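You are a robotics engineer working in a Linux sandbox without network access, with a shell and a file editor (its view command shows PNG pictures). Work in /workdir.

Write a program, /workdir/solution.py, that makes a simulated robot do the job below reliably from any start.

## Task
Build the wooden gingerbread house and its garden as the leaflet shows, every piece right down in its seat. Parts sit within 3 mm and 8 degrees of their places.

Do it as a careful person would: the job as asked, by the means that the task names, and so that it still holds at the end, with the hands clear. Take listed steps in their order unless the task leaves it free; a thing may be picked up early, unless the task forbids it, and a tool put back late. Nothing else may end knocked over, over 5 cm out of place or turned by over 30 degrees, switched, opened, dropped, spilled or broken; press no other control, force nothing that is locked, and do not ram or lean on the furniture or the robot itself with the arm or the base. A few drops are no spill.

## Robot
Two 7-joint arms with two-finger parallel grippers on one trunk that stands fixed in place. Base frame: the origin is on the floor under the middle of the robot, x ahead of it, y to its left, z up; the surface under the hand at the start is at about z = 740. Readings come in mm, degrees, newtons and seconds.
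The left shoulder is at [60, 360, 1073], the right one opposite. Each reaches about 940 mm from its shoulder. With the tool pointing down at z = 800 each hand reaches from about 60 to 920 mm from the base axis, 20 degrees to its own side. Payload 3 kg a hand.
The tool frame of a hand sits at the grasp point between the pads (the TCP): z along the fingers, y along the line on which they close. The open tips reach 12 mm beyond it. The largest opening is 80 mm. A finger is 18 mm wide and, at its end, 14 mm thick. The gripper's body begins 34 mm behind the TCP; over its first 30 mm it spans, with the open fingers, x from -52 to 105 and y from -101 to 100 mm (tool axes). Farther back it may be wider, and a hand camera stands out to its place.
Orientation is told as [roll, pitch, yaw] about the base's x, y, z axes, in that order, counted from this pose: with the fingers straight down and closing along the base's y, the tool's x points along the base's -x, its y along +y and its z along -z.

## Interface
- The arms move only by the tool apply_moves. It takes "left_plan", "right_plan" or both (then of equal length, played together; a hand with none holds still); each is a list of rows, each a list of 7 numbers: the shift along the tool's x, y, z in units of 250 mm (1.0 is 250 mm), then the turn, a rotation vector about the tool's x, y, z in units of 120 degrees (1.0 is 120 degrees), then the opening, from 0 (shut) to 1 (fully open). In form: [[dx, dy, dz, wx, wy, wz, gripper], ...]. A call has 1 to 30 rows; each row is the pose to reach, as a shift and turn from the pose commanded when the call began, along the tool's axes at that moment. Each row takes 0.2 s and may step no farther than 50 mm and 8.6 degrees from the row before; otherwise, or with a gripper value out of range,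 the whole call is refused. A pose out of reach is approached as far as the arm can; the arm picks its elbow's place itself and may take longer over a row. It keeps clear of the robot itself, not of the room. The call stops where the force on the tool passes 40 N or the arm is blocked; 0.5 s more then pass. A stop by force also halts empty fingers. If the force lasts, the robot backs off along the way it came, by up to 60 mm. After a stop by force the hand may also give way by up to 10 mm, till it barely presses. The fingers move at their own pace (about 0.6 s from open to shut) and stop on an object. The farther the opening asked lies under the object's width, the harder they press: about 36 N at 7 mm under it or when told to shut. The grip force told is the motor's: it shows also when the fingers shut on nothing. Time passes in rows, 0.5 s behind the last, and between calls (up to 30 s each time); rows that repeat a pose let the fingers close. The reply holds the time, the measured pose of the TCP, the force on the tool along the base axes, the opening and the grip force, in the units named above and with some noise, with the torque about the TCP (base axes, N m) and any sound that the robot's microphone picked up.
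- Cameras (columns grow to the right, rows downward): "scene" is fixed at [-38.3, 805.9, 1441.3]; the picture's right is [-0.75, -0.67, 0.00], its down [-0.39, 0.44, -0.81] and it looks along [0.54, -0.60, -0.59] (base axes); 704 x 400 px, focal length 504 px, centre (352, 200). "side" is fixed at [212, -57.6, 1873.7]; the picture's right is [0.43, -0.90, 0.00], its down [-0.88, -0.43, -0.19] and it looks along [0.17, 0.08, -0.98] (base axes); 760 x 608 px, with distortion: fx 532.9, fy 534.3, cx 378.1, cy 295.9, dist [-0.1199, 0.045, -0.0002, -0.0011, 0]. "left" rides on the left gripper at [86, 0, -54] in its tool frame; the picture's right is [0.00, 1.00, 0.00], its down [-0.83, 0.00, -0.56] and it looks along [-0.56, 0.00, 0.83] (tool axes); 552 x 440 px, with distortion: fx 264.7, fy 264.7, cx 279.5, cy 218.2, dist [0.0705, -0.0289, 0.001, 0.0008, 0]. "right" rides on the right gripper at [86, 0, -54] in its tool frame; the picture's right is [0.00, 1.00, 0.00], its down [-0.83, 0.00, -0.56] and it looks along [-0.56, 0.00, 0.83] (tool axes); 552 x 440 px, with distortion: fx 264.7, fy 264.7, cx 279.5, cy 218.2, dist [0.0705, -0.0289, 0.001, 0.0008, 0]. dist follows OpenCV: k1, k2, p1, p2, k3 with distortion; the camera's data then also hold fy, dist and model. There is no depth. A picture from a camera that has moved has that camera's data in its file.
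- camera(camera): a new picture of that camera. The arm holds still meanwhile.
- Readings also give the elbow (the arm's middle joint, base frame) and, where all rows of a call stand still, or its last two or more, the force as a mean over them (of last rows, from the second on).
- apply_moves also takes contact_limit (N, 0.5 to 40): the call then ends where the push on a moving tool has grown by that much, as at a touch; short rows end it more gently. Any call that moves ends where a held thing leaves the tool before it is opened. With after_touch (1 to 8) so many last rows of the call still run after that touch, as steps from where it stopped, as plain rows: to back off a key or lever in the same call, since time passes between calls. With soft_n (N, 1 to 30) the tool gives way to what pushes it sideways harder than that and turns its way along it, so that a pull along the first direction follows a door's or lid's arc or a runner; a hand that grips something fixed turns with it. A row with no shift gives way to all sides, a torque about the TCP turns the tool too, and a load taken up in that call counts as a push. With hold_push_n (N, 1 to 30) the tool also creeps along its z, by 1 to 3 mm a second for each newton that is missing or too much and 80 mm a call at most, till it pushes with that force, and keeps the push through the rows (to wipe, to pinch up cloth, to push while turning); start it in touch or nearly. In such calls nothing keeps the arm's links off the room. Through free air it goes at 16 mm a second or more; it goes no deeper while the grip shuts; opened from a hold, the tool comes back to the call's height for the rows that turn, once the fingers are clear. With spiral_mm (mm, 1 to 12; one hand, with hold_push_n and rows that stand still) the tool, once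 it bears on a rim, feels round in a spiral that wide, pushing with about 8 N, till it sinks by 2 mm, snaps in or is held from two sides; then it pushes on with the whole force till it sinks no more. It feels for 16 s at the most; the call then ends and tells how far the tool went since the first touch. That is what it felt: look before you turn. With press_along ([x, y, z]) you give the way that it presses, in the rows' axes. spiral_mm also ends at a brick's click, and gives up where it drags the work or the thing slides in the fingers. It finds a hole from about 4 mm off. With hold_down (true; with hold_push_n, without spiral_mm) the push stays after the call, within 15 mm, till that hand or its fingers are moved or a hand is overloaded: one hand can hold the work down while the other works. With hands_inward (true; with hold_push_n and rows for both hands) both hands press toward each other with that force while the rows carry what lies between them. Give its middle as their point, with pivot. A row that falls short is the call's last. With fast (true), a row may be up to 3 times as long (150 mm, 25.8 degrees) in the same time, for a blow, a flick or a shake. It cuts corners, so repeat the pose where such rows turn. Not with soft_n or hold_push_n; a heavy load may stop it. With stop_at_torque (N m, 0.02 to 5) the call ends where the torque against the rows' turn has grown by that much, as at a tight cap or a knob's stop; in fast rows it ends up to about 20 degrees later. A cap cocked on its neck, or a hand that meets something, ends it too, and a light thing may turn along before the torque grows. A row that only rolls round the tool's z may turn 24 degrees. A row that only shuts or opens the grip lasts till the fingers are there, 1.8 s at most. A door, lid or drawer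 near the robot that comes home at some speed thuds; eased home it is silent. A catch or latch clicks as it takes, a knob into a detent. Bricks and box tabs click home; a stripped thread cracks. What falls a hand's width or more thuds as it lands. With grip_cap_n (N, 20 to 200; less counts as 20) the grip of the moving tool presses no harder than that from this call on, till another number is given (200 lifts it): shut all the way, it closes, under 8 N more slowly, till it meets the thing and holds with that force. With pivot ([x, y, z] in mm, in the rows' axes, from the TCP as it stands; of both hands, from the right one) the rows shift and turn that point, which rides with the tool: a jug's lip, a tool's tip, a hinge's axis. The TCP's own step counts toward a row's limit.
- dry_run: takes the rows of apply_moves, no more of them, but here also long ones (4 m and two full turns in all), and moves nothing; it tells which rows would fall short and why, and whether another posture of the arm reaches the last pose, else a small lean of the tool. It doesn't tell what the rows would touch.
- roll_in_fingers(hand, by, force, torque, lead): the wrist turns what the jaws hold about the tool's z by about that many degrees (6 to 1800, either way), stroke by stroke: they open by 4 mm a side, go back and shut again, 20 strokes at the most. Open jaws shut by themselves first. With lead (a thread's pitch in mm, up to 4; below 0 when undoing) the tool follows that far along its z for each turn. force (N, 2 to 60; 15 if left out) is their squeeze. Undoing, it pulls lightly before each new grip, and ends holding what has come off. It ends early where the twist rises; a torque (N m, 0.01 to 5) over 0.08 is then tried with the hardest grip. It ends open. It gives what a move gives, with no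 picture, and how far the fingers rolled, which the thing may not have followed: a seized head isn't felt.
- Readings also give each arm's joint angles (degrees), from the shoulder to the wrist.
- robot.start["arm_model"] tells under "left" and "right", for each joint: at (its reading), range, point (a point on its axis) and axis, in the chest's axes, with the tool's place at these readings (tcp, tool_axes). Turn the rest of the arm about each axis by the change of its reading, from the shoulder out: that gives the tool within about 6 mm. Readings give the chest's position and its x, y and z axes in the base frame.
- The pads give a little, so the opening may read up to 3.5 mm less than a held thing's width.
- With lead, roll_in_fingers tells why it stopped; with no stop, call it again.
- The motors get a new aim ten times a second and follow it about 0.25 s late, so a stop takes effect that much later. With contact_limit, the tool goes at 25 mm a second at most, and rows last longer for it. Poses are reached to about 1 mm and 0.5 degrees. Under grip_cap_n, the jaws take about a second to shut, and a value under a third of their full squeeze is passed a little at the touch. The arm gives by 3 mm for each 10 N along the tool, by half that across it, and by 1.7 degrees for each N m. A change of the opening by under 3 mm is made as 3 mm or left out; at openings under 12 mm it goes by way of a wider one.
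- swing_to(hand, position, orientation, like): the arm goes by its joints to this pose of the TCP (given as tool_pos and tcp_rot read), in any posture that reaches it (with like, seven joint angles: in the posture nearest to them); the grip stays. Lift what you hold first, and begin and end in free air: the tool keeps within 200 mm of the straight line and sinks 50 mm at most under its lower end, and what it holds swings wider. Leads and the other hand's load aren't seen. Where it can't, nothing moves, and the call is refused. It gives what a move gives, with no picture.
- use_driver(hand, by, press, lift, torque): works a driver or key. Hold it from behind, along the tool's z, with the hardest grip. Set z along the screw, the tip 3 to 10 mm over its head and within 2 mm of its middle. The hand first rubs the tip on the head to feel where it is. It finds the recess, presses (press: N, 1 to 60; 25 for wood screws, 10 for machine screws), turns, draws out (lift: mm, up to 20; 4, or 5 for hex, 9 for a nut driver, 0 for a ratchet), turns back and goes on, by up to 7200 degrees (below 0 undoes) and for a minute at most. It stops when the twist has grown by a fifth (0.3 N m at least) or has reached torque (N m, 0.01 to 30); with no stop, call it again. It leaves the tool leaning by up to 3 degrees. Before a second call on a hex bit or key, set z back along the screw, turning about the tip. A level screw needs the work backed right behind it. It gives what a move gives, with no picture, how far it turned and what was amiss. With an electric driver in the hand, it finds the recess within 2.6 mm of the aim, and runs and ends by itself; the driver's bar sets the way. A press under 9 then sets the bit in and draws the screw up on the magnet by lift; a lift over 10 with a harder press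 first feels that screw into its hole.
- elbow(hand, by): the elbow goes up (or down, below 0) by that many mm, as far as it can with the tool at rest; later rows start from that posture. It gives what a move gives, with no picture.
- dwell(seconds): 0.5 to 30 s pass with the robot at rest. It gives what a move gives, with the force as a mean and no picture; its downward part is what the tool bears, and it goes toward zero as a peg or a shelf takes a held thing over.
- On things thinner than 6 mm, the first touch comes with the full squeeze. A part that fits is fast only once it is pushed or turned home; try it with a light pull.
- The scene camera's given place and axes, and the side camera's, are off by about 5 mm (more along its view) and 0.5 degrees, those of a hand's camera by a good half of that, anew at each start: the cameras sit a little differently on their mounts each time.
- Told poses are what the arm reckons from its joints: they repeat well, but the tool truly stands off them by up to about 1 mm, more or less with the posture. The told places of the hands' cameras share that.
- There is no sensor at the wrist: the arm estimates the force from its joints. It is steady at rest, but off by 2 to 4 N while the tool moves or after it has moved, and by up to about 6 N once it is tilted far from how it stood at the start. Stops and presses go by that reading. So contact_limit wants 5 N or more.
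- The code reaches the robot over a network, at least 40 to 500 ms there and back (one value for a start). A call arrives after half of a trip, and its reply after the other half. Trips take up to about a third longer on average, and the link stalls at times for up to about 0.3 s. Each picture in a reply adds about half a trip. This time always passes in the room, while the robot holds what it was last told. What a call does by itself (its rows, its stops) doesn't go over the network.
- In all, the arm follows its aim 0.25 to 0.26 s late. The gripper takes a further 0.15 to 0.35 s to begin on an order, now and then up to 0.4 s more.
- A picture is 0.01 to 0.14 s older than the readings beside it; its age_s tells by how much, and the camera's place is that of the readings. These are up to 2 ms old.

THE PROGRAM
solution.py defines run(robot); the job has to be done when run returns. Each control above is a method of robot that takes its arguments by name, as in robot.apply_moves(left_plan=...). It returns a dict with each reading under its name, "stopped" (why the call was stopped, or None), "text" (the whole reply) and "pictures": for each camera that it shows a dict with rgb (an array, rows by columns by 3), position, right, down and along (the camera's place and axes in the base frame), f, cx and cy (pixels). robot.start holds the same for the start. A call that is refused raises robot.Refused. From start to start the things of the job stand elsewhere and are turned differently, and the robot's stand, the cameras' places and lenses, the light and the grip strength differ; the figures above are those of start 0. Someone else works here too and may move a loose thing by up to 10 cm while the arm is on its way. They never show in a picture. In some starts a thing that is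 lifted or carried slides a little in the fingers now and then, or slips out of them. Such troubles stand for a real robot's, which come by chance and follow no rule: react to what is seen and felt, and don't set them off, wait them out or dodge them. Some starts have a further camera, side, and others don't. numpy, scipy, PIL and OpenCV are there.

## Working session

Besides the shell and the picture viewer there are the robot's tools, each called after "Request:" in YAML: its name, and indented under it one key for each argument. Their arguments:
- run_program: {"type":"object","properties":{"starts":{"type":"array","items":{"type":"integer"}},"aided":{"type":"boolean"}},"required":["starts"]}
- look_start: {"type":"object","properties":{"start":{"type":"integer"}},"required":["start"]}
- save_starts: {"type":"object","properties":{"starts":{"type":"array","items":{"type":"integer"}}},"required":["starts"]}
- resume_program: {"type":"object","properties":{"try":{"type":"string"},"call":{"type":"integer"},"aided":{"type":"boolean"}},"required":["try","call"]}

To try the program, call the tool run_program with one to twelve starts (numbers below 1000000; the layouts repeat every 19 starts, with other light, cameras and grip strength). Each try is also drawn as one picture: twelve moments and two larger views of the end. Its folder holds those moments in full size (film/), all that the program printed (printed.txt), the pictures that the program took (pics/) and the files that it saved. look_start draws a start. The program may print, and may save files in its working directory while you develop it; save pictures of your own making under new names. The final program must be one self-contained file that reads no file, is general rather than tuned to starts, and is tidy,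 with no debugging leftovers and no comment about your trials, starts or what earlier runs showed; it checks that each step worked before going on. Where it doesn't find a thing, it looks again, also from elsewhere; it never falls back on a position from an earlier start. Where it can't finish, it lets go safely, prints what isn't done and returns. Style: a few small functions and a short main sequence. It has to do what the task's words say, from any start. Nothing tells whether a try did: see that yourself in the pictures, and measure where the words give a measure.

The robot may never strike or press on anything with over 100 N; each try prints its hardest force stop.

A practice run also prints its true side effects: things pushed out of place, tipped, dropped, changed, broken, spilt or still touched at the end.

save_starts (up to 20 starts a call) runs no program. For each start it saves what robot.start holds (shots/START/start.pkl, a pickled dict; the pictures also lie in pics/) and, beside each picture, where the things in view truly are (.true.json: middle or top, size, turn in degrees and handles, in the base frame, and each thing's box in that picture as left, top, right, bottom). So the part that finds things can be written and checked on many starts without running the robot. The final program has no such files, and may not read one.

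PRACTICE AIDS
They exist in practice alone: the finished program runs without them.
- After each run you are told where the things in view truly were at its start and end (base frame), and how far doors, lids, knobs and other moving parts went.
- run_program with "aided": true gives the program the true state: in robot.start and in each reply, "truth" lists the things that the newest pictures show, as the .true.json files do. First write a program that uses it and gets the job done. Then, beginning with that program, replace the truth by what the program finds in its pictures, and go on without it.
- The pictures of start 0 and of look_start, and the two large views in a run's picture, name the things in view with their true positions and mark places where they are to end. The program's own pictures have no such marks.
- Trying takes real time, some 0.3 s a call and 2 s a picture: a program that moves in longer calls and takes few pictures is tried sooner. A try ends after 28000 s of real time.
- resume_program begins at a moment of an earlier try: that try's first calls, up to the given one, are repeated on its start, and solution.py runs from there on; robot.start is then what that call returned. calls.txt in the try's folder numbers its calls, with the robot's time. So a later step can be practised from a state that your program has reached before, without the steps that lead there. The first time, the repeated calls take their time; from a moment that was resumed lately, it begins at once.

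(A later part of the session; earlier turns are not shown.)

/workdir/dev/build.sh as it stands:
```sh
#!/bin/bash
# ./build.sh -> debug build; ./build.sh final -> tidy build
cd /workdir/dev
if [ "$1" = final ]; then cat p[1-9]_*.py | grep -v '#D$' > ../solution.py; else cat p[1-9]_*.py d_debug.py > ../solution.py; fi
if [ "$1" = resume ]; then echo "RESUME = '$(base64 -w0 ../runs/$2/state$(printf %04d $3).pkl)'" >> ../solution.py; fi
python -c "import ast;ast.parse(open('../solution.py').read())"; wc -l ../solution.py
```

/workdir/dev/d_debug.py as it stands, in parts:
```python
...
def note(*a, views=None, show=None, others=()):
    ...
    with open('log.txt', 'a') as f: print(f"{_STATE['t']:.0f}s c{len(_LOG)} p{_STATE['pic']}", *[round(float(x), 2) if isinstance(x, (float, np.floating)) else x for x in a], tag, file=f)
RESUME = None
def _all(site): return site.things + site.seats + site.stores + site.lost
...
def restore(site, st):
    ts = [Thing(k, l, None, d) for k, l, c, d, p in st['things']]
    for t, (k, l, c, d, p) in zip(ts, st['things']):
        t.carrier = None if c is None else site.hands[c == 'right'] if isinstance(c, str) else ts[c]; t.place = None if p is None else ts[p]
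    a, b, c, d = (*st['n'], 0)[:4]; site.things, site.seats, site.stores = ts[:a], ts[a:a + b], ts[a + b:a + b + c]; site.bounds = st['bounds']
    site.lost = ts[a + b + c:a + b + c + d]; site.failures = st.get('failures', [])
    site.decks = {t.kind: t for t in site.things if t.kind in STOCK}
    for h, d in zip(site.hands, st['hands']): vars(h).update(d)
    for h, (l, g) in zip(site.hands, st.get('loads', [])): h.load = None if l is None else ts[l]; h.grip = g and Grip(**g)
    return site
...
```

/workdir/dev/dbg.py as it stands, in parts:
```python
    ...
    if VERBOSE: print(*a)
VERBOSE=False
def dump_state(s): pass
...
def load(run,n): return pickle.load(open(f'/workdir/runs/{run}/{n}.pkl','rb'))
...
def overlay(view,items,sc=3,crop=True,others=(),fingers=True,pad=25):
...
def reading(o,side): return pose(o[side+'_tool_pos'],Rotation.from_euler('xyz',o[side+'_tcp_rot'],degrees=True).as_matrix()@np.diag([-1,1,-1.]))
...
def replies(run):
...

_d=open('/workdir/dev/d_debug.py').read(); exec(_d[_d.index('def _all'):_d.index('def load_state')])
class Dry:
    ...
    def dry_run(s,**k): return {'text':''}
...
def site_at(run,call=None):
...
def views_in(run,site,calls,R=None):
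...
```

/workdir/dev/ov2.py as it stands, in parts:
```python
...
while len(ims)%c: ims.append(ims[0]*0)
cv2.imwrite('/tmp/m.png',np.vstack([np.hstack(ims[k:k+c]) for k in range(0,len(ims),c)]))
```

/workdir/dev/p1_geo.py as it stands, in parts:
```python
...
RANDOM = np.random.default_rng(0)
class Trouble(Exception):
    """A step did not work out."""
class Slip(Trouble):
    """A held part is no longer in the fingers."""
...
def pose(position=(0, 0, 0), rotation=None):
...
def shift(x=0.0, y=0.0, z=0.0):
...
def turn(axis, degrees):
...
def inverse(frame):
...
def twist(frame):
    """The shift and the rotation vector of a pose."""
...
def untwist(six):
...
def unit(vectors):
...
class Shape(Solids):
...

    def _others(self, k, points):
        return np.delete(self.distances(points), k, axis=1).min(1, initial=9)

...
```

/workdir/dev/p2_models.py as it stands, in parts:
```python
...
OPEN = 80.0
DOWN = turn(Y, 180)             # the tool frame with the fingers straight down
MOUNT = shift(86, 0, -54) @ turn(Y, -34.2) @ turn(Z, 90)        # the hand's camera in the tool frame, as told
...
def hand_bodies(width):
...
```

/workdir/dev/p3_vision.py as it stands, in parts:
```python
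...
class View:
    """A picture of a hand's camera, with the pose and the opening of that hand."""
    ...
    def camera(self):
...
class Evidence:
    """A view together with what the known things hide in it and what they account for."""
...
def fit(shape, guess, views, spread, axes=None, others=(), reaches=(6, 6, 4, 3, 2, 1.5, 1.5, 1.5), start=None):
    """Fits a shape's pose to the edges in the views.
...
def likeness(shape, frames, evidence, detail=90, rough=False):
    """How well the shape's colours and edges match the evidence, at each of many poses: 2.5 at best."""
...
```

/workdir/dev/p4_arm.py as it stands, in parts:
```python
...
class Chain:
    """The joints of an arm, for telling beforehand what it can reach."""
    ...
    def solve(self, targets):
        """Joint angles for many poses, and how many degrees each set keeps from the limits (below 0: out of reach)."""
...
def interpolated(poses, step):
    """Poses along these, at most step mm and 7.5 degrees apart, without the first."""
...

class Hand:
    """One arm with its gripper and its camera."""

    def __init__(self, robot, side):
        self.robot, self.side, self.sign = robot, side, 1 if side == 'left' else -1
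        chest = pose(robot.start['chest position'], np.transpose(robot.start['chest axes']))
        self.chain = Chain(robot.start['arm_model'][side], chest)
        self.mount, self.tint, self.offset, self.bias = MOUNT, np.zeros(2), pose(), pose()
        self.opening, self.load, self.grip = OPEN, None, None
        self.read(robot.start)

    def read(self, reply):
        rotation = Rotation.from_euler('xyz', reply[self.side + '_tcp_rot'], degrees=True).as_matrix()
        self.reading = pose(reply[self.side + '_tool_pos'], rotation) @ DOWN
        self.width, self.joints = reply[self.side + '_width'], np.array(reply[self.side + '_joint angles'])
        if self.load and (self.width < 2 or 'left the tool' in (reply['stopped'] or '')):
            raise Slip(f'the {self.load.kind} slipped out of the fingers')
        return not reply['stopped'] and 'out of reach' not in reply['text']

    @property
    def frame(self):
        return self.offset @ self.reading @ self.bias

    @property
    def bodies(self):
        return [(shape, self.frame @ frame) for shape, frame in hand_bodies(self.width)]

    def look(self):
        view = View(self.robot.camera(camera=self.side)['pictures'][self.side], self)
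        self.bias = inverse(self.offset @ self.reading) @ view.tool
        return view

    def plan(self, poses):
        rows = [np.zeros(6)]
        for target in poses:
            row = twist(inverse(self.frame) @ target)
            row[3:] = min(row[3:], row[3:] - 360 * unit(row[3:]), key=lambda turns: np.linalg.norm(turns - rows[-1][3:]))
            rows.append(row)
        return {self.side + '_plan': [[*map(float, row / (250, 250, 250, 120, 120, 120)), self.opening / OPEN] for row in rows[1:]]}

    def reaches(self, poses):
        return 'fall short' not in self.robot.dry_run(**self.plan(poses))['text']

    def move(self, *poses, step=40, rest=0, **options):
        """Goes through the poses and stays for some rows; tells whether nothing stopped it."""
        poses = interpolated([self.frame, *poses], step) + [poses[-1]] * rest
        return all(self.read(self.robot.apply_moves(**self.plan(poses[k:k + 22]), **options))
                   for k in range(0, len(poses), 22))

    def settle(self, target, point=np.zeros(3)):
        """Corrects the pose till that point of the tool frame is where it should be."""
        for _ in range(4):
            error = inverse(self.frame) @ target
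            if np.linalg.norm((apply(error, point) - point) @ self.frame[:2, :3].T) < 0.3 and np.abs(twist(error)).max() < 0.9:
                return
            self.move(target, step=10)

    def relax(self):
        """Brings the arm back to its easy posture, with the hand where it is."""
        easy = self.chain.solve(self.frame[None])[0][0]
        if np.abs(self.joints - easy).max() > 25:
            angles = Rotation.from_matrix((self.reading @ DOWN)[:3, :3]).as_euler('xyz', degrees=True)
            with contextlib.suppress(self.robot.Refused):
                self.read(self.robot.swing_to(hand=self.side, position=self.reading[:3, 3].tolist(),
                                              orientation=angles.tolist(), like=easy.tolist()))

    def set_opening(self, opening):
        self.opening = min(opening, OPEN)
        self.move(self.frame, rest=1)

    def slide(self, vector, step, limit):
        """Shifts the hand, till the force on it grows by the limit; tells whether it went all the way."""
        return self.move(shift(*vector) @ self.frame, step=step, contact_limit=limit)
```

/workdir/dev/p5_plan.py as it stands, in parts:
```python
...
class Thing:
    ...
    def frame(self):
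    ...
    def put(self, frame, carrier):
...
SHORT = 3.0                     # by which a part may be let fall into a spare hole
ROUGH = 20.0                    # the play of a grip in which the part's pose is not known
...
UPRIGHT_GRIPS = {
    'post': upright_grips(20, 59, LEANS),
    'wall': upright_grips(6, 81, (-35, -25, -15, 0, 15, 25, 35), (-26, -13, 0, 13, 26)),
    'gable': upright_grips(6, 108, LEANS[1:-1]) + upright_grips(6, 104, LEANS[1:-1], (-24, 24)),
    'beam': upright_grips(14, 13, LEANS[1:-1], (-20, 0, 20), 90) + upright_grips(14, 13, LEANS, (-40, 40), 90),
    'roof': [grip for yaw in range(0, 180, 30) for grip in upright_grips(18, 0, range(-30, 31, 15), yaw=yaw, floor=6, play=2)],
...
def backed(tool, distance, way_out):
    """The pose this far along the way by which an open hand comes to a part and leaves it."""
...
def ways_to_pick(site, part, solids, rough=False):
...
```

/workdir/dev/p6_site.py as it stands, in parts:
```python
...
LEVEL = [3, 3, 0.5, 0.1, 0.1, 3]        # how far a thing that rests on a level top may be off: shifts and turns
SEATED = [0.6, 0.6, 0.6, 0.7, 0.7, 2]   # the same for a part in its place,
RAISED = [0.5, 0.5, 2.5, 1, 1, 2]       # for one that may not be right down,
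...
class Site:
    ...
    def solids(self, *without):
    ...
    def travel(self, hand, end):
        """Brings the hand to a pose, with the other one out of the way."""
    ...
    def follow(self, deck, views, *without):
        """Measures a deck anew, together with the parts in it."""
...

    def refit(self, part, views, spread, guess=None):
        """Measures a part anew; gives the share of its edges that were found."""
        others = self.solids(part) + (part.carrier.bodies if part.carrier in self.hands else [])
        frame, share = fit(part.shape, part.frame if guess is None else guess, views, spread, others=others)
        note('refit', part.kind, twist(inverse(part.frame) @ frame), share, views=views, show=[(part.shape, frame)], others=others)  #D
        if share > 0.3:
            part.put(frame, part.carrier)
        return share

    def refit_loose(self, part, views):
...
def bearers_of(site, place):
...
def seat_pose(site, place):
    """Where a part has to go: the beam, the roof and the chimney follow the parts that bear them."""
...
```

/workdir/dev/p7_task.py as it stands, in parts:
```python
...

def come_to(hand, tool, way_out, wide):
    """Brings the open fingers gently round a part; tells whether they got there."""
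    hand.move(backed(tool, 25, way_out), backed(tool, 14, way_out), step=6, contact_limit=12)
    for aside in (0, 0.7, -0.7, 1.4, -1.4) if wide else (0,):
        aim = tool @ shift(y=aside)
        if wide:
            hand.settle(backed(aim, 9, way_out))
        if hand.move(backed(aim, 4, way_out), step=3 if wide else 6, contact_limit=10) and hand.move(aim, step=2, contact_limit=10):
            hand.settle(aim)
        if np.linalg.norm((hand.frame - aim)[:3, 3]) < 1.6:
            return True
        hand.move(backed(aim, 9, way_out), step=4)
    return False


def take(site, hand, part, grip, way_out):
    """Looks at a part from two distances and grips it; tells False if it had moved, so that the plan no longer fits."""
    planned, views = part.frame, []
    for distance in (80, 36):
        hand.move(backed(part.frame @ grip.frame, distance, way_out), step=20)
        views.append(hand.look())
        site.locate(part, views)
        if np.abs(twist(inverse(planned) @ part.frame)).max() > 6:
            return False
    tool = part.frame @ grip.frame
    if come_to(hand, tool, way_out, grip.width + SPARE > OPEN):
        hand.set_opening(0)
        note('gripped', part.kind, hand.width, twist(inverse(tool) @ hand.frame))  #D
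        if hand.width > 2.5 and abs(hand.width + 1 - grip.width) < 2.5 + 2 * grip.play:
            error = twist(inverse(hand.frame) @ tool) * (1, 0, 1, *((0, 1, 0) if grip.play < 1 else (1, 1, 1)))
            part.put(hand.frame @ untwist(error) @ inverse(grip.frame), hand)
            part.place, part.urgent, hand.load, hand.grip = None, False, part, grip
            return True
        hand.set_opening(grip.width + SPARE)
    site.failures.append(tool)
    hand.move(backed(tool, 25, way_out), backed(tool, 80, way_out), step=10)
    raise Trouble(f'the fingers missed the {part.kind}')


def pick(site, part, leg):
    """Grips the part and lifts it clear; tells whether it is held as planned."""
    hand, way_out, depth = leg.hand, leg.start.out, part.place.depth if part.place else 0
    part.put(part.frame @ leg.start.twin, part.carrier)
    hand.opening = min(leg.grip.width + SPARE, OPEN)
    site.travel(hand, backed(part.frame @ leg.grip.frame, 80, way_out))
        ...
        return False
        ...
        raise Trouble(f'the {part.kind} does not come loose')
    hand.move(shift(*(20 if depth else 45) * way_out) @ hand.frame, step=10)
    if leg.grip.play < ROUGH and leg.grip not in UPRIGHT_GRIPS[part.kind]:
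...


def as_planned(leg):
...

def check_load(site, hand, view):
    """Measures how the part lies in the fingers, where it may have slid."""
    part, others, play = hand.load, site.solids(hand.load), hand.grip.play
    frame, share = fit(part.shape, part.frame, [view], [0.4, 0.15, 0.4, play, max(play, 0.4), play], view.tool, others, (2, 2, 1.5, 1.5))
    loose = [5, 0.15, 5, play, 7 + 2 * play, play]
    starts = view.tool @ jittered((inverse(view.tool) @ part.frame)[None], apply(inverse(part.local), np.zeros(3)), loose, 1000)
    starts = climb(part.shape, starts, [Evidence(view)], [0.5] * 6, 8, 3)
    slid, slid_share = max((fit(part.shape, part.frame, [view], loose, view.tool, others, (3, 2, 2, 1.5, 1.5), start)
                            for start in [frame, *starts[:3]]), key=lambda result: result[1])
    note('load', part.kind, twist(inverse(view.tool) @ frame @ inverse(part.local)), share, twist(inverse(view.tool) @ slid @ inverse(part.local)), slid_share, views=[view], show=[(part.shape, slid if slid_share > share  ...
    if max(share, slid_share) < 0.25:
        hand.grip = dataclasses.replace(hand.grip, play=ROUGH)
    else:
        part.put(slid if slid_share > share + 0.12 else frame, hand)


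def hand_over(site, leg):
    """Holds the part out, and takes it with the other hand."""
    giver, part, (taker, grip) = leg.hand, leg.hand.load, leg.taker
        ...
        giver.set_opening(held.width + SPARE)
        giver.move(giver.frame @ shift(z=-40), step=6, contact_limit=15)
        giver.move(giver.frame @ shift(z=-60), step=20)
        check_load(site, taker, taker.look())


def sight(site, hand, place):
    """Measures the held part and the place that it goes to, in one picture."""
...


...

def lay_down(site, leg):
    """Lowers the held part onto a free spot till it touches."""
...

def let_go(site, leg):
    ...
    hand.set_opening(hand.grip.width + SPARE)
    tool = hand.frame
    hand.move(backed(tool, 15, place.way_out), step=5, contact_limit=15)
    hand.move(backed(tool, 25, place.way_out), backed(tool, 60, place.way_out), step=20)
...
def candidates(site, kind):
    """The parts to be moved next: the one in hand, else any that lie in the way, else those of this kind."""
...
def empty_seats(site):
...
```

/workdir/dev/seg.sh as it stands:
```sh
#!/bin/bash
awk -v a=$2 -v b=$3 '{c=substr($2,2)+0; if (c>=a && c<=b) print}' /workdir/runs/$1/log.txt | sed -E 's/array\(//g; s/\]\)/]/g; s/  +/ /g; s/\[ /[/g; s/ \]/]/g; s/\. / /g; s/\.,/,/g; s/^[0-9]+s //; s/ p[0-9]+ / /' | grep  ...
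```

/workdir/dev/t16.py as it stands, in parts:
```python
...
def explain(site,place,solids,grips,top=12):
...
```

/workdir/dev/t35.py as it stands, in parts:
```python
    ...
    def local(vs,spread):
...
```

```bash
cd /workdir/dev; cat t13.py; cat > t36.py <<'E'
from t16 import *
site=site_at('011_start3',671)
print(site.decks['board'].frame[:3,3], np.degrees(np.arctan2(*site.decks['board'].frame[1::-1,0])), len(site.failures), site.bounds)
for t in site.things:
    if t.kind in ('gumdrop','tray','rack','leaflet'): print(t.kind,t.frame[:3,3],t.frame[2,2].round(2),t.place in site.seats, t.place in site.stores)
seat=empty_seats(site)[0]; print('seat',seat.frame[:3,3],seat.local[:3,3])
parts=candidates(site,'gumdrop')
explain(site,seat,site.solids(parts[0]),UPRIGHT_GRIPS['gumdrop'])
for p in parts: print(len(ways_to_pick(site,p,site.solids(p))))
E
OMP_NUM_THREADS=1 python t36.py
```

```text
from dbg import *
class R:
    def dry_run(s,**k): return {'text':''}
def truth_site(i):
    r=R(); r.start=pickle.load(open(f'../shots/{i}/start.pkl','rb')); site=Site(r); site.park=lambda h:0; B,Tr,Rk=true_decks(i); t=truth(i)
    site.bounds=np.array([[min(x['centre'][0] for x in t[9:])-50,-620],[1000,640]])
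    L=shift(B[0,3]+230,B[1,3],740)@turn(Z,-90)
    for k,f in(('tray',Tr),('rack',Rk),('board',B),('leaflet',L)):
        site.search=lambda *a,**kw:f; site.add_fixture(k,[])
    for k,j,z in(('beam',9,746),('roof',10,746),('roof',11,746),('chimney',12,751),('gumdrop',15,752)):
        f=tpose(t[j],z)
        if t[j]['tilt']>45: f=tpose(t[j],740)@RESTS[k][1]
        site.things.append(Thing(k,f))
    return site
def simulate(site,part,seat,n=5):
    s=''
    for _ in range(n):
        leg=plan(site,part,seat)
        if not leg and not part.place: leg=plan_away(site,part,False); s+='AWAY:'
        if not leg: s+='FAIL'; break
        if leg.grip.play>=ROUGH: s+='R'
        s+=f"{leg.hand.side[0]}{leg.cost:.0f}w{leg.grip.width}/{np.degrees(np.arctan2(-leg.grip.frame[2,0],-leg.grip.frame[2,2])):.0f}"
        pl=leg.place; leg.hand.load=None
        if leg.taker:
            h,g=leg.taker; part.carrier,part.local,part.place,h.load,h.grip=h,inverse(g.frame),None,part,g; s+='>H>'; continue
        part.put(pl.frame if pl.depth else shift(z=-2)@pl.frame,pl.carrier); part.place=pl if pl.depth else None
        if pl is seat: break
        s+='>o>' if pl.depth else '>_>'
    for h in site.hands: h.load=None
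    part.put(seat.frame,seat.carrier); part.place=seat
    return s
if __name__=='__main__':
  for i in map(int,sys.argv[1:]):
    site=truth_site(i); g=site.things[-1].local; out=[]; t=time.time()
    for seat in site.seats:
        free=candidates(site,seat.kind)
        if not free: site.things.append(Thing('gumdrop',g)); free=site.things[-1:]
        t0=time.time(); s=simulate(site,free[0],seat)
        out.append(seat.kind[:2]+':'+s+(f'({time.time()-t0:.0f}s)' if time.time()-t0>5 else ''))
    print(i,' '.join(out),round(time.time()-t),flush=True)
[628.54 -68.85 757.69] -90.05830171275731 0 [[ 402.73 -661.44]
 [1052.62  526.41]]
tray [ 627.52 -365.35  757.85] 1.0 False False
rack [669.81 244.41 759.06] 1.0 False False
leaflet [ 846.95 -168.88  740.85] 1.0 False False
gumdrop [ 522.36 -336.    756.95] 1.0 False True
gumdrop [581.82 -41.98 757.33] 1.0 True False
gumdrop [ 522.21 -276.02  756.49] 1.0 False True
gumdrop [581.56 -95.95 757.79] 1.0 True False
seat [545.56 -41.77 757.47] [-27. -83.   0.]
18 [ -0. -20.  20.] [12. 12. 12. 13. 16. 16.] 1.5 ik 32.0 34.0 wrist [16, 16] 228
18 [ -0. -37.  20.] [15. 16. 16. 16. 16. 16.] 1.5 ik 21.0 7.0 wrist [16, 16] 199
18 [ -0. -37.   0.] [15. 16. 16. 16. 16. 16.] 1.5 ik 28.0 20.0 wrist [16, 16] 199
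18 [  0.  40. 170.] [15. 15. 16. 16. 16. 16.] 1.5 ik 19.0 28.0 wrist [16, 16] 192
18 [   0.   40. -170.] [14. 14. 13. 16. 16. 16.] 1.4 ik 41.0 9.0 wrist [16, 16] 192
18 [ -0. -20.  10.] [16. 16. 16. 16. 16. 16.] 1.2 ik 42.0 37.0 wrist [16, 16] 228
18 [ -0. -20.  -0.] [16. 16. 16. 16. 16. 16.] 1.2 ik 48.0 41.0 wrist [16, 16] 228
18 [   0.   55. -150.] [13. 14. 15. 16. 16. 16.] 1.5 ik 52.0 -1.0 wrist [16, 16] 152
18 [   0.   55. -160.] [15. 16. 16. 16. 16. 16.] 1.5 ik 46.0 -1.0 wrist [16, 16] 152
18 [   0.   55. -170.] [15. 16. 16. 16. 16. 16.] 1.5 ik 34.0 -1.0 wrist [16, 16] 152
18 [   0.   55. -180.] [15. 16. 16. 16. 16. 16.] 1.5 ik 20.0 8.0 wrist [16, 16] 152
18 [ -0. -37.  10.] [15. 16. 16. 16. 16. 16.] 1.2 ik 24.0 12.0 wrist [16, 16] 199
0
0
```

```bash
cd /workdir/dev; mkdir -p old2; cp p*.py d_debug.py old2/; python - <<'E'
import re
def sub(f,a,b,n=1):
    s=open(f).read(); assert s.count(a)>=1,(f,a); s=s.replace(a,b) if n==0 else s.replace(a,b,n); open(f,'w').write(s)
s=open('p4_arm.py').read()
s=s[:s.index('class Hand:')]+'''class Hand:
    """One arm with its gripper and its camera."""

    def __init__(self, robot, side):
        self.robot, self.side, self.sign = robot, side, 1 if side == 'left' else -1
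        chest = pose(robot.start['chest position'], np.transpose(robot.start['chest axes']))
        self.chain = Chain(robot.start['arm_model'][side], chest)
        self.mount, self.tint, self.offset, self.bias = MOUNT, np.zeros(2), pose(), pose()
        self.opening, self.load, self.grip = OPEN, None, None
        self.read(robot.start)

    def read(self, reply, step=None):
        """Takes in the readings after a call that was to make this step; tells whether it ran to its end.

        Rows count from the commanded pose, about which the readings scatter; so that pose is tracked by a running mean.
        """
        rotation = Rotation.from_euler('xyz', reply[self.side + '_tcp_rot'], degrees=True).as_matrix()
        self.reading = pose(reply[self.side + '_tool_pos'], rotation) @ DOWN
        self.width, self.joints = reply[self.side + '_width'], np.array(reply[self.side + '_joint angles'])
        ended = not reply['stopped'] and 'out of reach' not in reply['text']
        if ended and step is not None:
            doubt = self.gain + 0.08 + (np.linalg.norm(twist(step) * (1, 1, 1, 4, 4, 4)) / 150) ** 2
            self.gain, expected = doubt / (doubt + 1), self.commanded @ step
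            self.commanded = expected @ untwist(self.gain * twist(inverse(expected) @ self.reading))
        else:
            self.gain, self.commanded = 1, self.reading
        if self.load and (self.width < 2 or 'left the tool' in (reply['stopped'] or '')):
            raise Slip(f'the {self.load.kind} slipped out of the fingers')
        return ended

    @property
    def frame(self):
        return self.offset @ self.reading @ self.bias

    @property
    def aim(self):
        return self.offset @ self.commanded @ self.bias

    @property
    def bodies(self):
        return [(shape, self.frame @ frame) for shape, frame in hand_bodies(self.width)]

    def look(self):
        view = View(self.robot.camera(camera=self.side)['pictures'][self.side], self)
        self.bias = inverse(self.offset @ self.reading) @ view.tool
        return view

    def plan(self, poses):
        rows = [np.zeros(6)]
        for target in poses:
            row = twist(inverse(self.aim) @ target)
            row[3:] = min(row[3:], row[3:] - 360 * unit(row[3:]), key=lambda turns: np.linalg.norm(turns - rows[-1][3:]))
            rows.append(row)
        return {self.side + '_plan': [[*map(float, row / (250, 250, 250, 120, 120, 120)), self.opening / OPEN] for row in rows[1:]]}

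    def reaches(self, poses):
        return 'fall short' not in self.robot.dry_run(**self.plan(poses))['text']

    def move(self, *poses, step=40, **options):
        """Goes through the poses; tells whether nothing stopped it."""
        poses = interpolated([self.aim, *poses], step)
        return all(self.read(self.robot.apply_moves(**self.plan(rows), **options), inverse(self.aim) @ rows[-1])
                   for rows in [poses[k:k + 22] for k in range(0, len(poses), 22)])

    def slide(self, vector, step, limit):
        """Shifts the hand, till the force on it grows by the limit; tells whether it went all the way."""
        return self.move(shift(*vector) @ self.aim, step=step, contact_limit=limit)

    def feel_in(self, direction, width):
        """Presses the held part on in this direction, and feels round in a spiral till it sinks in."""
        self.read(self.robot.apply_moves(**self.plan([self.aim] * 2), hold_push_n=10, spiral_mm=width,
                                         press_along=(direction @ self.frame[:3, :3]).tolist()))

    def set_opening(self, opening):
        self.opening = min(opening, OPEN)
        self.move(self.aim, self.aim)

    def relax(self):
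        """Brings the arm back to its easy posture, with the hand where it is."""
        easy = self.chain.solve(self.frame[None])[0][0]
        if np.abs(self.joints - easy).max() > 25:
            angles = Rotation.from_matrix((self.reading @ DOWN)[:3, :3]).as_euler('xyz', degrees=True)
            with contextlib.suppress(self.robot.Refused):
                self.read(self.robot.swing_to(hand=self.side, position=self.reading[:3, 3].tolist(),
                                              orientation=angles.tolist(), like=easy.tolist()))


'''
open('p4_arm.py','w').write(s)
sub('p1_geo.py','''    def _others(self, k, points):''','''    def marks_near(self, point, radius):
        """This shape with no edges but those of the marks round that point."""
        result, keep = copy.copy(self), (self.signs != 0) & (np.linalg.norm(self.edges - point, axis=1) < radius)
        for name in ('edges', 'tangents', 'left', 'right', 'signs', 'steps'):
            setattr(result, name, getattr(self, name)[keep])
        return result

    def _others(self, k, points):''')
sub('p6_site.py','''SEATED = [0.6, 0.6, 0.6, 0.7, 0.7, 2] ''','''SEATED = [0.6, 0.6, 0.3, 0.7, 0.7, 2] ''')
sub('p6_site.py','''    def refit(self, part, views, spread, guess=None):''','''    def focus(self, place, views):
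        """Measures a deck more finely near this place, by the holes round it."""
        deck = place.carrier
        others = [(t.shape, t.frame) for t in self.things if t is not deck]
        deck.local, share = fit(deck.shape.marks_near(place.local[:3, 3], 45), deck.frame, views,
                                [1.5, 1.5, 1, 0.05, 0.05, 0.2], place.frame, others, (3, 3, 2, 1.5, 1.5))

    def refit(self, part, views, spread, guess=None):''')
sub('p6_site.py','''        if share > 0.3:
            part.put(frame, part.carrier)
        return share''','''        if share > 0.3:
            sunk = max(part.place.frame[2, 3] - frame[2, 3], 0) if part.place else 0
            part.put(shift(z=sunk * (sunk < 2.4)) @ frame, part.carrier)
        return share''')
s=open('p7_task.py').read()
a,b=s.index('def come_to'),s.index('def take(')
s=s[:a]+'''def come_to(hand, tool, way_out, wide):
    """Brings the open fingers gently round a part; tells whether they got there."""
    hand.move(backed(tool, 25, way_out), backed(tool, 14, way_out), step=6, contact_limit=12)
    for aside in (0, 0.7, -0.7, 1.4, -1.4) if wide else (0,):
        aim = tool @ shift(y=aside)
        if wide:
            hand.move(backed(aim, 9, way_out), step=4)
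        if hand.move(backed(aim, 4, way_out), step=3 if wide else 6, contact_limit=10):
            hand.move(aim, step=2, contact_limit=10)
        if np.linalg.norm((hand.frame - aim)[:3, 3]) < 1.8:
            return True
        hand.move(backed(aim, 9, way_out), step=4)
    return False


'''+s[b:]
a,b=s.index('def check_load'),s.index('def hand_over')
s=s[:a]+'''def check_load(site, hand, view):
    """Measures how the part lies in the fingers, where it may have slid down."""
    part, others, play = hand.load, site.solids(hand.load), hand.grip.play
    down = unit(view.tool[:3, 1] * view.tool[2, 1] - Z)
    guesses = np.array([shift(*length * down) @ part.frame for length in np.arange(-3, 24, 0.7)])
    likeliest = guesses[np.argsort(-likeness(part.shape, guesses, [Evidence(view)], 200))[:4]]
    (frame, share), *slid = [fit(part.shape, guess, [view], [0.4, 0.15, 0.4, play, max(play, 0.4), play], view.tool, others, (2, 2, 1.5, 1.5))
                             for guess in [part.frame, *likeliest]]
    frame, share = max([(frame, share + 0.08)] + [result for result in slid if abs((result[0] - frame)[:3, 3] @ down) > 1.5],
                       key=lambda result: result[1])
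    note('load', part.kind, twist(inverse(view.tool) @ frame @ inverse(part.local)), share, [(round((f - part.frame)[:3, 3] @ down, 1), round(c, 2)) for f, c in slid], views=[view], show=[(part.shape, frame)], others=others)  #D
    if share < 0.3:
        hand.grip = dataclasses.replace(hand.grip, play=ROUGH)
    else:
        part.put(frame, hand)


'''+s[b:]
a,b=s.index('def sight('),s.index('def lay_down')
s=s[:a]+'''def sight(site, hand, place, views):
    """Adds a view of the held part and the place that it goes to, and measures both."""
    views.append(hand.look())
    check_load(site, hand, views[-1])
    site.follow(place.carrier, views[-1:])
    site.focus(place, views[-2:])
    for bearer in bearers_of(site, place):
        site.refit(bearer, views[-2:], SEATED)


def insert(site, leg):
    """Lowers the held part into the place till it is right down; tells False if it has slid, so that the plan no longer fits."""
    hand, part, place, axis, views = leg.hand, leg.hand.load, leg.place, leg.place.way_out, []

    def aim(height):
        return shift(*height * axis) @ seat_pose(site, place) @ leg.end.twin @ inverse(part.local)

    def height():
        return (part.frame - seat_pose(site, place))[:3, 3] @ axis

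    site.travel(hand, aim(place.depth + 55))
    sight(site, hand, place, views)
    for spiral in (4, 4, 6):
        hand.move(aim(place.depth + 12), step=15)
        sight(site, hand, place, views)
        if not as_planned(leg):
            return False
        hand.move(aim(place.depth + 3), step=5)
        if OFFSET and spiral == 4: hand.move(aim(place.depth + 3) @ turn(Z, (a := RANDOM.uniform(0, 360))) @ shift(x=OFFSET) @ turn(Z, -a), step=5)  #D
        note('poised', part.kind, twist(inverse(seat_pose(site, place) @ leg.end.twin) @ part.frame))  #D
        hand.slide(-9 * axis, 1.5, 9)
        if height() > place.depth - 4.5:
            note('rim', part.kind, twist(inverse(seat_pose(site, place) @ leg.end.twin) @ part.frame))  #D
            hand.feel_in(-axis, spiral)
            note('felt', part.kind, twist(inverse(seat_pose(site, place) @ leg.end.twin) @ part.frame))  #D
        free = height() < place.depth - 4.5
        if free and height() > 8:
            free = hand.slide((4 - height()) * axis, 5, 12)
        if free:
            hand.slide((-4 - height()) * axis, 1.5, 8)
        note('pushed', part.kind, free, twist(inverse(seat_pose(site, place) @ leg.end.twin) @ part.frame))  #D
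        if height() < 1.8 + SHORT * (place in site.stores):
            return True
        hand.slide((place.depth + 4 - height()) * axis, 5, 25)
    site.failures += [aim(0)] * 2
    hand.move(aim(place.depth + 30), step=15)
    raise Trouble(f'the {part.kind} does not go in')


'''+s[b:]
s=s.replace("hand.move(shift(*(20 if depth else 45) * way_out) @ hand.frame, step=10)","hand.move(shift(*(20 if depth else 45) * way_out) @ hand.aim, step=10)")
s=s.replace("giver.move(giver.frame @ shift(z=-40)","giver.move(giver.aim @ shift(z=-40)").replace("giver.move(giver.frame @ shift(z=-60)","giver.move(giver.aim @ shift(z=-60)")
s=s.replace("    tool = hand.frame\n    hand.move(backed(tool, 15","    tool = hand.aim\n    hand.move(backed(tool, 15")
open('p7_task.py','w').write(s)
sub('d_debug.py','RESUME = None','RESUME = None; OFFSET = 0')
sub('d_debug.py',"    for h, d in zip(site.hands, st['hands']): vars(h).update(d)","    for h, d in zip(site.hands, st['hands']): vars(h).update(d); h.commanded = h.reading")
sub('d_debug.py',"            snd = [","            if 'spiral_mm' in k: note('  spiral', r['text'][:400].replace('\\n', ' | '))\n            snd = [")
sub('dbg.py','VERBOSE=False','VERBOSE=False; OFFSET=0')
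E
python brief.py 011_start5 | head -30; ls ../runs/011_start5 | grep state | head -8; grep -n "load wall" ../runs/011_start5/log.txt | cut -c1-160 | head -20
```

```text
== 011_start5
c48 post l c0.0 w20 goal: g19.6 P ok0.82
c79 post l c0.0 w20 goal: g19.6 P ok0.8
c105 post l c0.0 w20 goal: g19.6 P ok0.86
c128 post l c0.0 w20 goal: g19.6 P ok0.8
c156 wall l c6.2 w6 goal: g5.2 P ok0.83
c184 wall l c6.2 w6 goal: g5.2
c204 wall l c1.6 w6 goal: x x x x x x x x !!c268 the wall does not go in
c270 wall l c1.6 w6 goal: P ok0.56
c288 gable l c0.0 w6 goal: g5.6 x x x x x x x x !!c364 the gable does not go in
c365 gable l c0.0 w6 goal: x x x x x x x P ok0.76
c435 gable l c0.0 w6 goal: g5.6 P P P P P P P P !!c523 the gable does not go in
c524 gable l c0.0 w6 goal: x x P P P P P P !!c602 the gable does not go in
c603 gable l c8.0 w6 goal: P P P P P P P P !!c684 the gable does not go in
c685 gable l c8.0 w6 goal: x x x x x x x P !!c754 the gable does not go in
c755 gable l c6.2 w6 hole: x x x x x x x x !!c818 the gable does not go in
c820 gable l c6.2 w6 hole: x x x x x x x x !!c888 the gable does not go in
c890 gable l c6.2 w6 hole: x x x x x P ok0.84
c933 gable l c0.2 w6 goal: g5.6 P P P P P P P P !!c1034 the gable does not go in
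c1035 gable l c0.1 w6 goal: x x x x x x x x !!c1103 the gable does not go in
c1104 gable l c8.1 w6 goal: P P P P P P P P !!c1193 the gable does not go in
c1194 gable l c8.1 w6 goal: x x x x x x x x !!c1265 the gable does not go in
c1266 gable l c7.5 w6 hole: x x x x x x P ok0.86
c1327 gable l c1.4 w6 goal: g5.6 P P P P P P P P !!c1429 the gable does not go in
c1430 gable l c0.6 w6 goal: x x x x x x x P !!c1502 the gable does not go in
c1503 gable l c8.5 w6 goal:
c1507 gable l c8.7 w6 goal: x x x
c1536 gable l c0.4 w6 hole: P P P ok0.7
2029s c1564 p223 END cpu 210.49 wall 2111.99 rss 280
state0047.pkl
state0078.pkl
state0104.pkl
state0127.pkl
state0155.pkl
state0183.pkl
state0203.pkl
state0269.pkl
89:280s c172 p44 load wall [-0.28 -0.02 -0.19  0.04 -0.09 -0.06] 0.89 [-0.12 -0.01 -0.22  0.04 -0.88 -0.06] 0.88  #60
91:282s c174 p45 load wall [-0.02 -0.   -0.    0.01 -0.04 -0.01] 0.88 [ 0.14  0.   -0.03  0.01 -0.73 -0.01] 0.88  #62
104:327s c203 p49 load wall [-0.02  0.09  0.01 -0.04 -0.02  0.09] 0.36 [-2.6  -0.04  7.3  -0.   -3.69 -0.01] 0.79  #70
107:330s c206 p50 load wall [-0.02 -0.    0.02 -0.    0.    0.01] 0.78 [-4.15  0.02  1.32  0.    3.88 -0.01] 0.85  #72
109:332s c208 p51 load wall [ 0.   -0.    0.02 -0.01  0.02  0.01] 0.79 [-0.58 -0.    0.14 -0.    1.12  0.  ] 0.79  #74
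113:340s c217 p52 load wall [ 0.04  0.02  0.05 -0.01  0.06  0.01] 0.79 [-3.74  0.03  1.12  0.    4.48 -0.01] 0.85  #76
117:347s c224 p53 load wall [ 0.01  0.    0.01  0.    0.04 -0.  ] 0.79 [-2.5   0.01  0.69  0.02  3.28 -0.03] 0.79  #78
121:356s c233 p54 load wall [ 0.05 -0.01  0.    0.02  0.09 -0.02] 0.79 [-4.19  0.01  1.14  0.03  5.48 -0.05] 0.85  #80
125:364s c242 p55 load wall [ 0.01  0.02  0.    0.    0.05 -0.01] 0.78 [-4.17  0.04  1.15  0.01  5.16 -0.03] 0.84  #82
129:370s c248 p56 load wall [ 0.04 -0.03 -0.02 -0.    0.07  0.01] 0.79 [-3.6  -0.01  0.15  0.02  4.62 -0.03] 0.84  #84
133:376s c253 p57 load wall [ 0.04  0.   -0.03  0.01  0.08 -0.01] 0.79 [-4.45  0.02  1.09  0.03  6.2  -0.05] 0.85  #86
137:383s c261 p58 load wall [ 0.03  0.   -0.03 -0.01  0.07  0.01] 0.78 [-3.05  0.01 -0.39 -0.    3.41 -0.  ] 0.83  #88
143:402s c273 p59 load wall [-0.01  0.03  0.13 -0.01 -0.    0.01] 0.79 [-2.14  0.05  0.92 -0.01  1.72  0.01] 0.81  #90
145:404s c275 p60 load wall [-0.1   0.01 -0.05  0.01 -0.02 -0.01] 0.79 [-2.27  0.02  0.65  0.01  2.   -0.02] 0.82  #92
```

```bash
cd /workdir/dev; cat > t37.py <<'E'
from dbg import *
import dbg
dbg.VERBOSE=True
run='011_start5'; R=replies(run); site=site_at(run,183); h=site.hands[0]
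# rebuild the wall in hand from state 203 minus the misread
s2=site_at(run,203); h=s2.hands[0]; part=h.load; part.local=inverse(h.grip.frame)
for c in (203,206,208):
    g,l=h.grip,part
    v=views_in(run,s2,[c],R)[0]; h.load=l
    t=time.time(); check_load(s2,h,v); print(twist(part.local@h.grip.frame),time.time()-t)
E
OMP_NUM_THREADS=1 python t37.py; ./build.sh; echo "OFFSET = 2.2" >> ../solution.py
```

```text
load wall [-10.12  -0.05  14.72   0.05   0.09  -0.03] 0.7839077 [(np.float64(18.6), np.float32(0.78)), (np.float64(17.8), np.float32(0.78)), (np.float64(22.1), np.float32(0.4)), (np.float64(19.3), np.float32(0.76))]
[-10.12  -0.05  14.72   0.05   0.09  -0.03] 0.38808155059814453
load wall [ 0.22 -0.05 -0.1   0.02  0.04 -0.04] 0.86591464 [(np.float64(-0.3), np.float32(0.79)), (np.float64(-3.3), np.float32(0.83)), (np.float64(-1.1), np.float32(0.79)), (np.float64(-1.9), np.float32(0.84))]
[-10.07  -0.05  14.67   0.06   0.14  -0.04] 0.27631092071533203
load wall [ 0.08 -0.08 -0.26 -0.02  0.02 -0.04] 0.86899394 [(np.float64(0.4), np.float32(0.76)), (np.float64(1.8), np.float32(0.44)), (np.float64(11.0), np.float32(0.4)), (np.float64(-0.3), np.float32(0.79))]
[-10.05  -0.02  14.63   0.05   0.16  -0.06] 0.16364789009094238
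2014 ../solution.py
```

```bash
cd /workdir/dev; cat > t37.py <<'E'
from dbg import *
run='011_start5'; R=replies(run)
s2=site_at(run,203); h=s2.hands[0]; part=h.load; part.local=inverse(h.grip.frame)
print(twist(h.grip.frame@DOWN))
ims=[]
for c in (203,208):
    v=views_in(run,s2,[c],R)[0]; h.load=part
    out=[]
    for d in np.arange(0,24,1.):
        g=shift(z=-d)@part.frame
        f,sh=fit(part.shape,g,[v],[.4,.15,.4,.25,.4,.25],v.tool,s2.solids(part),(2,2,1.5,1.5))
        out.append((int(d),round(float(likeness(part.shape,g[None],[Evidence(v)],200)[0]),2),round(float((part.frame-f)[2,3]),1),round(float(sh),2)))
    print(out)
    if c==203:
        for d in (11,15,18): ims.append(overlay(v,[(part.shape,shift(z=-d)@part.frame)],2,False)[:, 400:700])
        ims.append(overlay(v,[],2,False)[:, 400:700])
cv2.imwrite('/tmp/m.png',np.hstack(ims))
E
OMP_NUM_THREADS=1 python t37.py; ./seg.sh 011_start5 200 290 'follow|refit' | head -50
```

```text
[26.  0. 81.  0. 35.  0.]
[(0, 0.49, 0.0, 0.38), (1, 0.55, 1.1, 0.37), (2, 0.69, 2.1, 0.37), (3, 0.7, 3.1, 0.39), (4, 0.66, 4.1, 0.66), (5, 0.68, 5.1, 0.73), (6, 0.68, 6.2, 0.78), (7, 0.75, 7.3, 0.78), (8, 0.76, 8.3, 0.79), (9, 0.82, 9.2, 0.79), (10, 0.86, 10.1, 0.8), (11, 0.9, 11.1, 0.85), (12, 0.89, 11.9, 0.84), (13, 0.88, 12.8, 0.84), (14, 0.88, 13.7, 0.84), (15, 0.89, 14.6, 0.84), (16, 0.92, 15.8, 0.79), (17, 0.92, 16.9, 0.78), (18, 0.96, 17.9, 0.75), (19, 0.99, 18.9, 0.72), (20, 0.98, 19.9, 0.55), (21, 0.97, 20.9, 0.43), (22, 0.99, 21.9, 0.4), (23, 0.99, 22.9, 0.4)]
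[(0, 0.53, 0.1, 0.6), (1, 0.56, 1.2, 0.71), (2, 0.67, 2.0, 0.7), (3, 0.71, 3.1, 0.67), (4, 0.75, 4.2, 0.68), (5, 0.74, 5.2, 0.71), (6, 0.74, 6.2, 0.75), (7, 0.73, 7.3, 0.78), (8, 0.82, 8.3, 0.83), (9, 0.89, 9.2, 0.84), (10, 0.96, 10.1, 0.84), (11, 0.99, 10.9, 0.82), (12, 1.0, 11.8, 0.85), (13, 1.0, 12.8, 0.81), (14, 0.99, 13.8, 0.79), (15, 0.99, 14.8, 0.79), (16, 0.99, 15.8, 0.79), (17, 0.98, 16.9, 0.79), (18, 0.96, 17.9, 0.79), (19, 0.91, 18.9, 0.69), (20, 0.91, 19.9, 0.44), (21, 0.92, 20.9, 0.42), (22, 0.92, 21.9, 0.42), (23, 0.94, 23.0, 0.42)]
c203 load wall [-0.02 0.09 0.01 -0.04 -0.02 0.09] 0.36 [-2.6 -0.04 7.3 -0 -3.69 -0.01] 0.79 #70
c204 LEG wall left 1.6 6 0.25 [28.25 0.04 88.82 -0.01 38.45 -0.01] goal 
c206 load wall [-0.02 -0 0.02 -0 0 0.01] 0.78 [-4.15 0.02 1.32 0 3.88 -0.01] 0.85 #72
c208 load wall [0 -0 0.02 -0.01 0.02 0.01] 0.79 [-0.58 -0 0.14 -0 1.12 0.] 0.79 #74
c213 poised wall [-0.08 0.62 72.94 0.1 0.01 0.17] 
c214 pushed wall False [-0.45 0.83 65.99 0.17 0.51 0.2] 
c217 load wall [0.04 0.02 0.05 -0.01 0.06 0.01] 0.79 [-3.74 0.03 1.12 0 4.48 -0.01] 0.85 #76
c220 poised wall [0.11 0.26 72.6 0.1 0.07 0.2] 
c221 pushed wall False [0.22 -0.52 65.6 0.09 0.47 0.2] 
c224 load wall [0.01 0 0.01 0 0.04 -0.] 0.79 [-2.5 0.01 0.69 0.02 3.28 -0.03] 0.79 #78
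c229 poised wall [0.61 -0.3 72.98 -0.21 -0.09 -0.21] 
c230 pushed wall False [0.79 0.19 65.98 -0.21 0.31 -0.11] 
c233 load wall [0.05 -0.01 0 0.02 0.09 -0.02] 0.79 [-4.19 0.01 1.14 0.03 5.48 -0.05] 0.85 #80
c238 poised wall [-1.04 0.42 72.67 0.43 0.1 -0.07] 
c239 pushed wall False [-1.34 0.65 66.07 0.43 0.5 -0.08] 
c242 load wall [0.01 0.02 0 0 0.05 -0.01] 0.78 [-4.17 0.04 1.15 0.01 5.16 -0.03] 0.84 #82
c244 poised wall [-0.27 0.97 72.94 -0.09 -0.08 -0.13] 
c245 pushed wall False [-0.31 1.16 66.08 -0.09 0.42 -0.03] 
c248 load wall [0.04 -0.03 -0.02 -0 0.07 0.01] 0.79 [-3.6 -0.01 0.15 0.02 4.62 -0.03] 0.84 #84
c249 poised wall [-0.22 -0.9 73.31 -0.2 0.05 0.43] 
c250 pushed wall False [-0.01 -0.41 65.76 -0.2 0.55 0.43] 
c253 load wall [0.04 0 -0.03 0.01 0.08 -0.01] 0.79 [-4.45 0.02 1.09 0.03 6.2 -0.05] 0.85 #86
c257 poised wall [2.37 -0.01 73.08 -0.17 0.15 -0.06] 
c258 pushed wall False [1.92 0.1 65.68 -0.09 0.55 -0.12] 
c261 load wall [0.03 0 -0.03 -0.01 0.07 0.01] 0.78 [-3.05 0.01 -0.39 -0 3.41 -0.] 0.83 #88
c265 poised wall [-1.91 0.09 72.54 0.14 0.07 0.27] 
c266 pushed wall False [-1.71 0.66 66.08 -0.09 0.37 0.16] 
c268 TROUBLE the wall does not go in 
c270 LEG wall left 1.6 6 0.25 [28.42 0.04 88.7 -0 37.97 -0.02] goal 
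c273 load wall [-0.01 0.03 0.13 -0.01 -0 0.01] 0.79 [-2.14 0.05 0.92 -0.01 1.72 0.01] 0.81 #90
c275 load wall [-0.1 0.01 -0.05 0.01 -0.02 -0.01] 0.79 [-2.27 0.02 0.65 0.01 2 -0.02] 0.82 #92
c280 poised wall [0.3 0.14 72.88 -0.41 0.01 -0.11] 
c283 pushed wall True [0.97 -0.04 -5.51 -0.49 0.41 0.05] 
c287 left wall 0.56 [0.06 -0.51 0.75 -1.22 -0.11 0.94] 
c288 LEG gable left 0.0 6 0.25 [0 0 108 0 -0 0.] goal 
```

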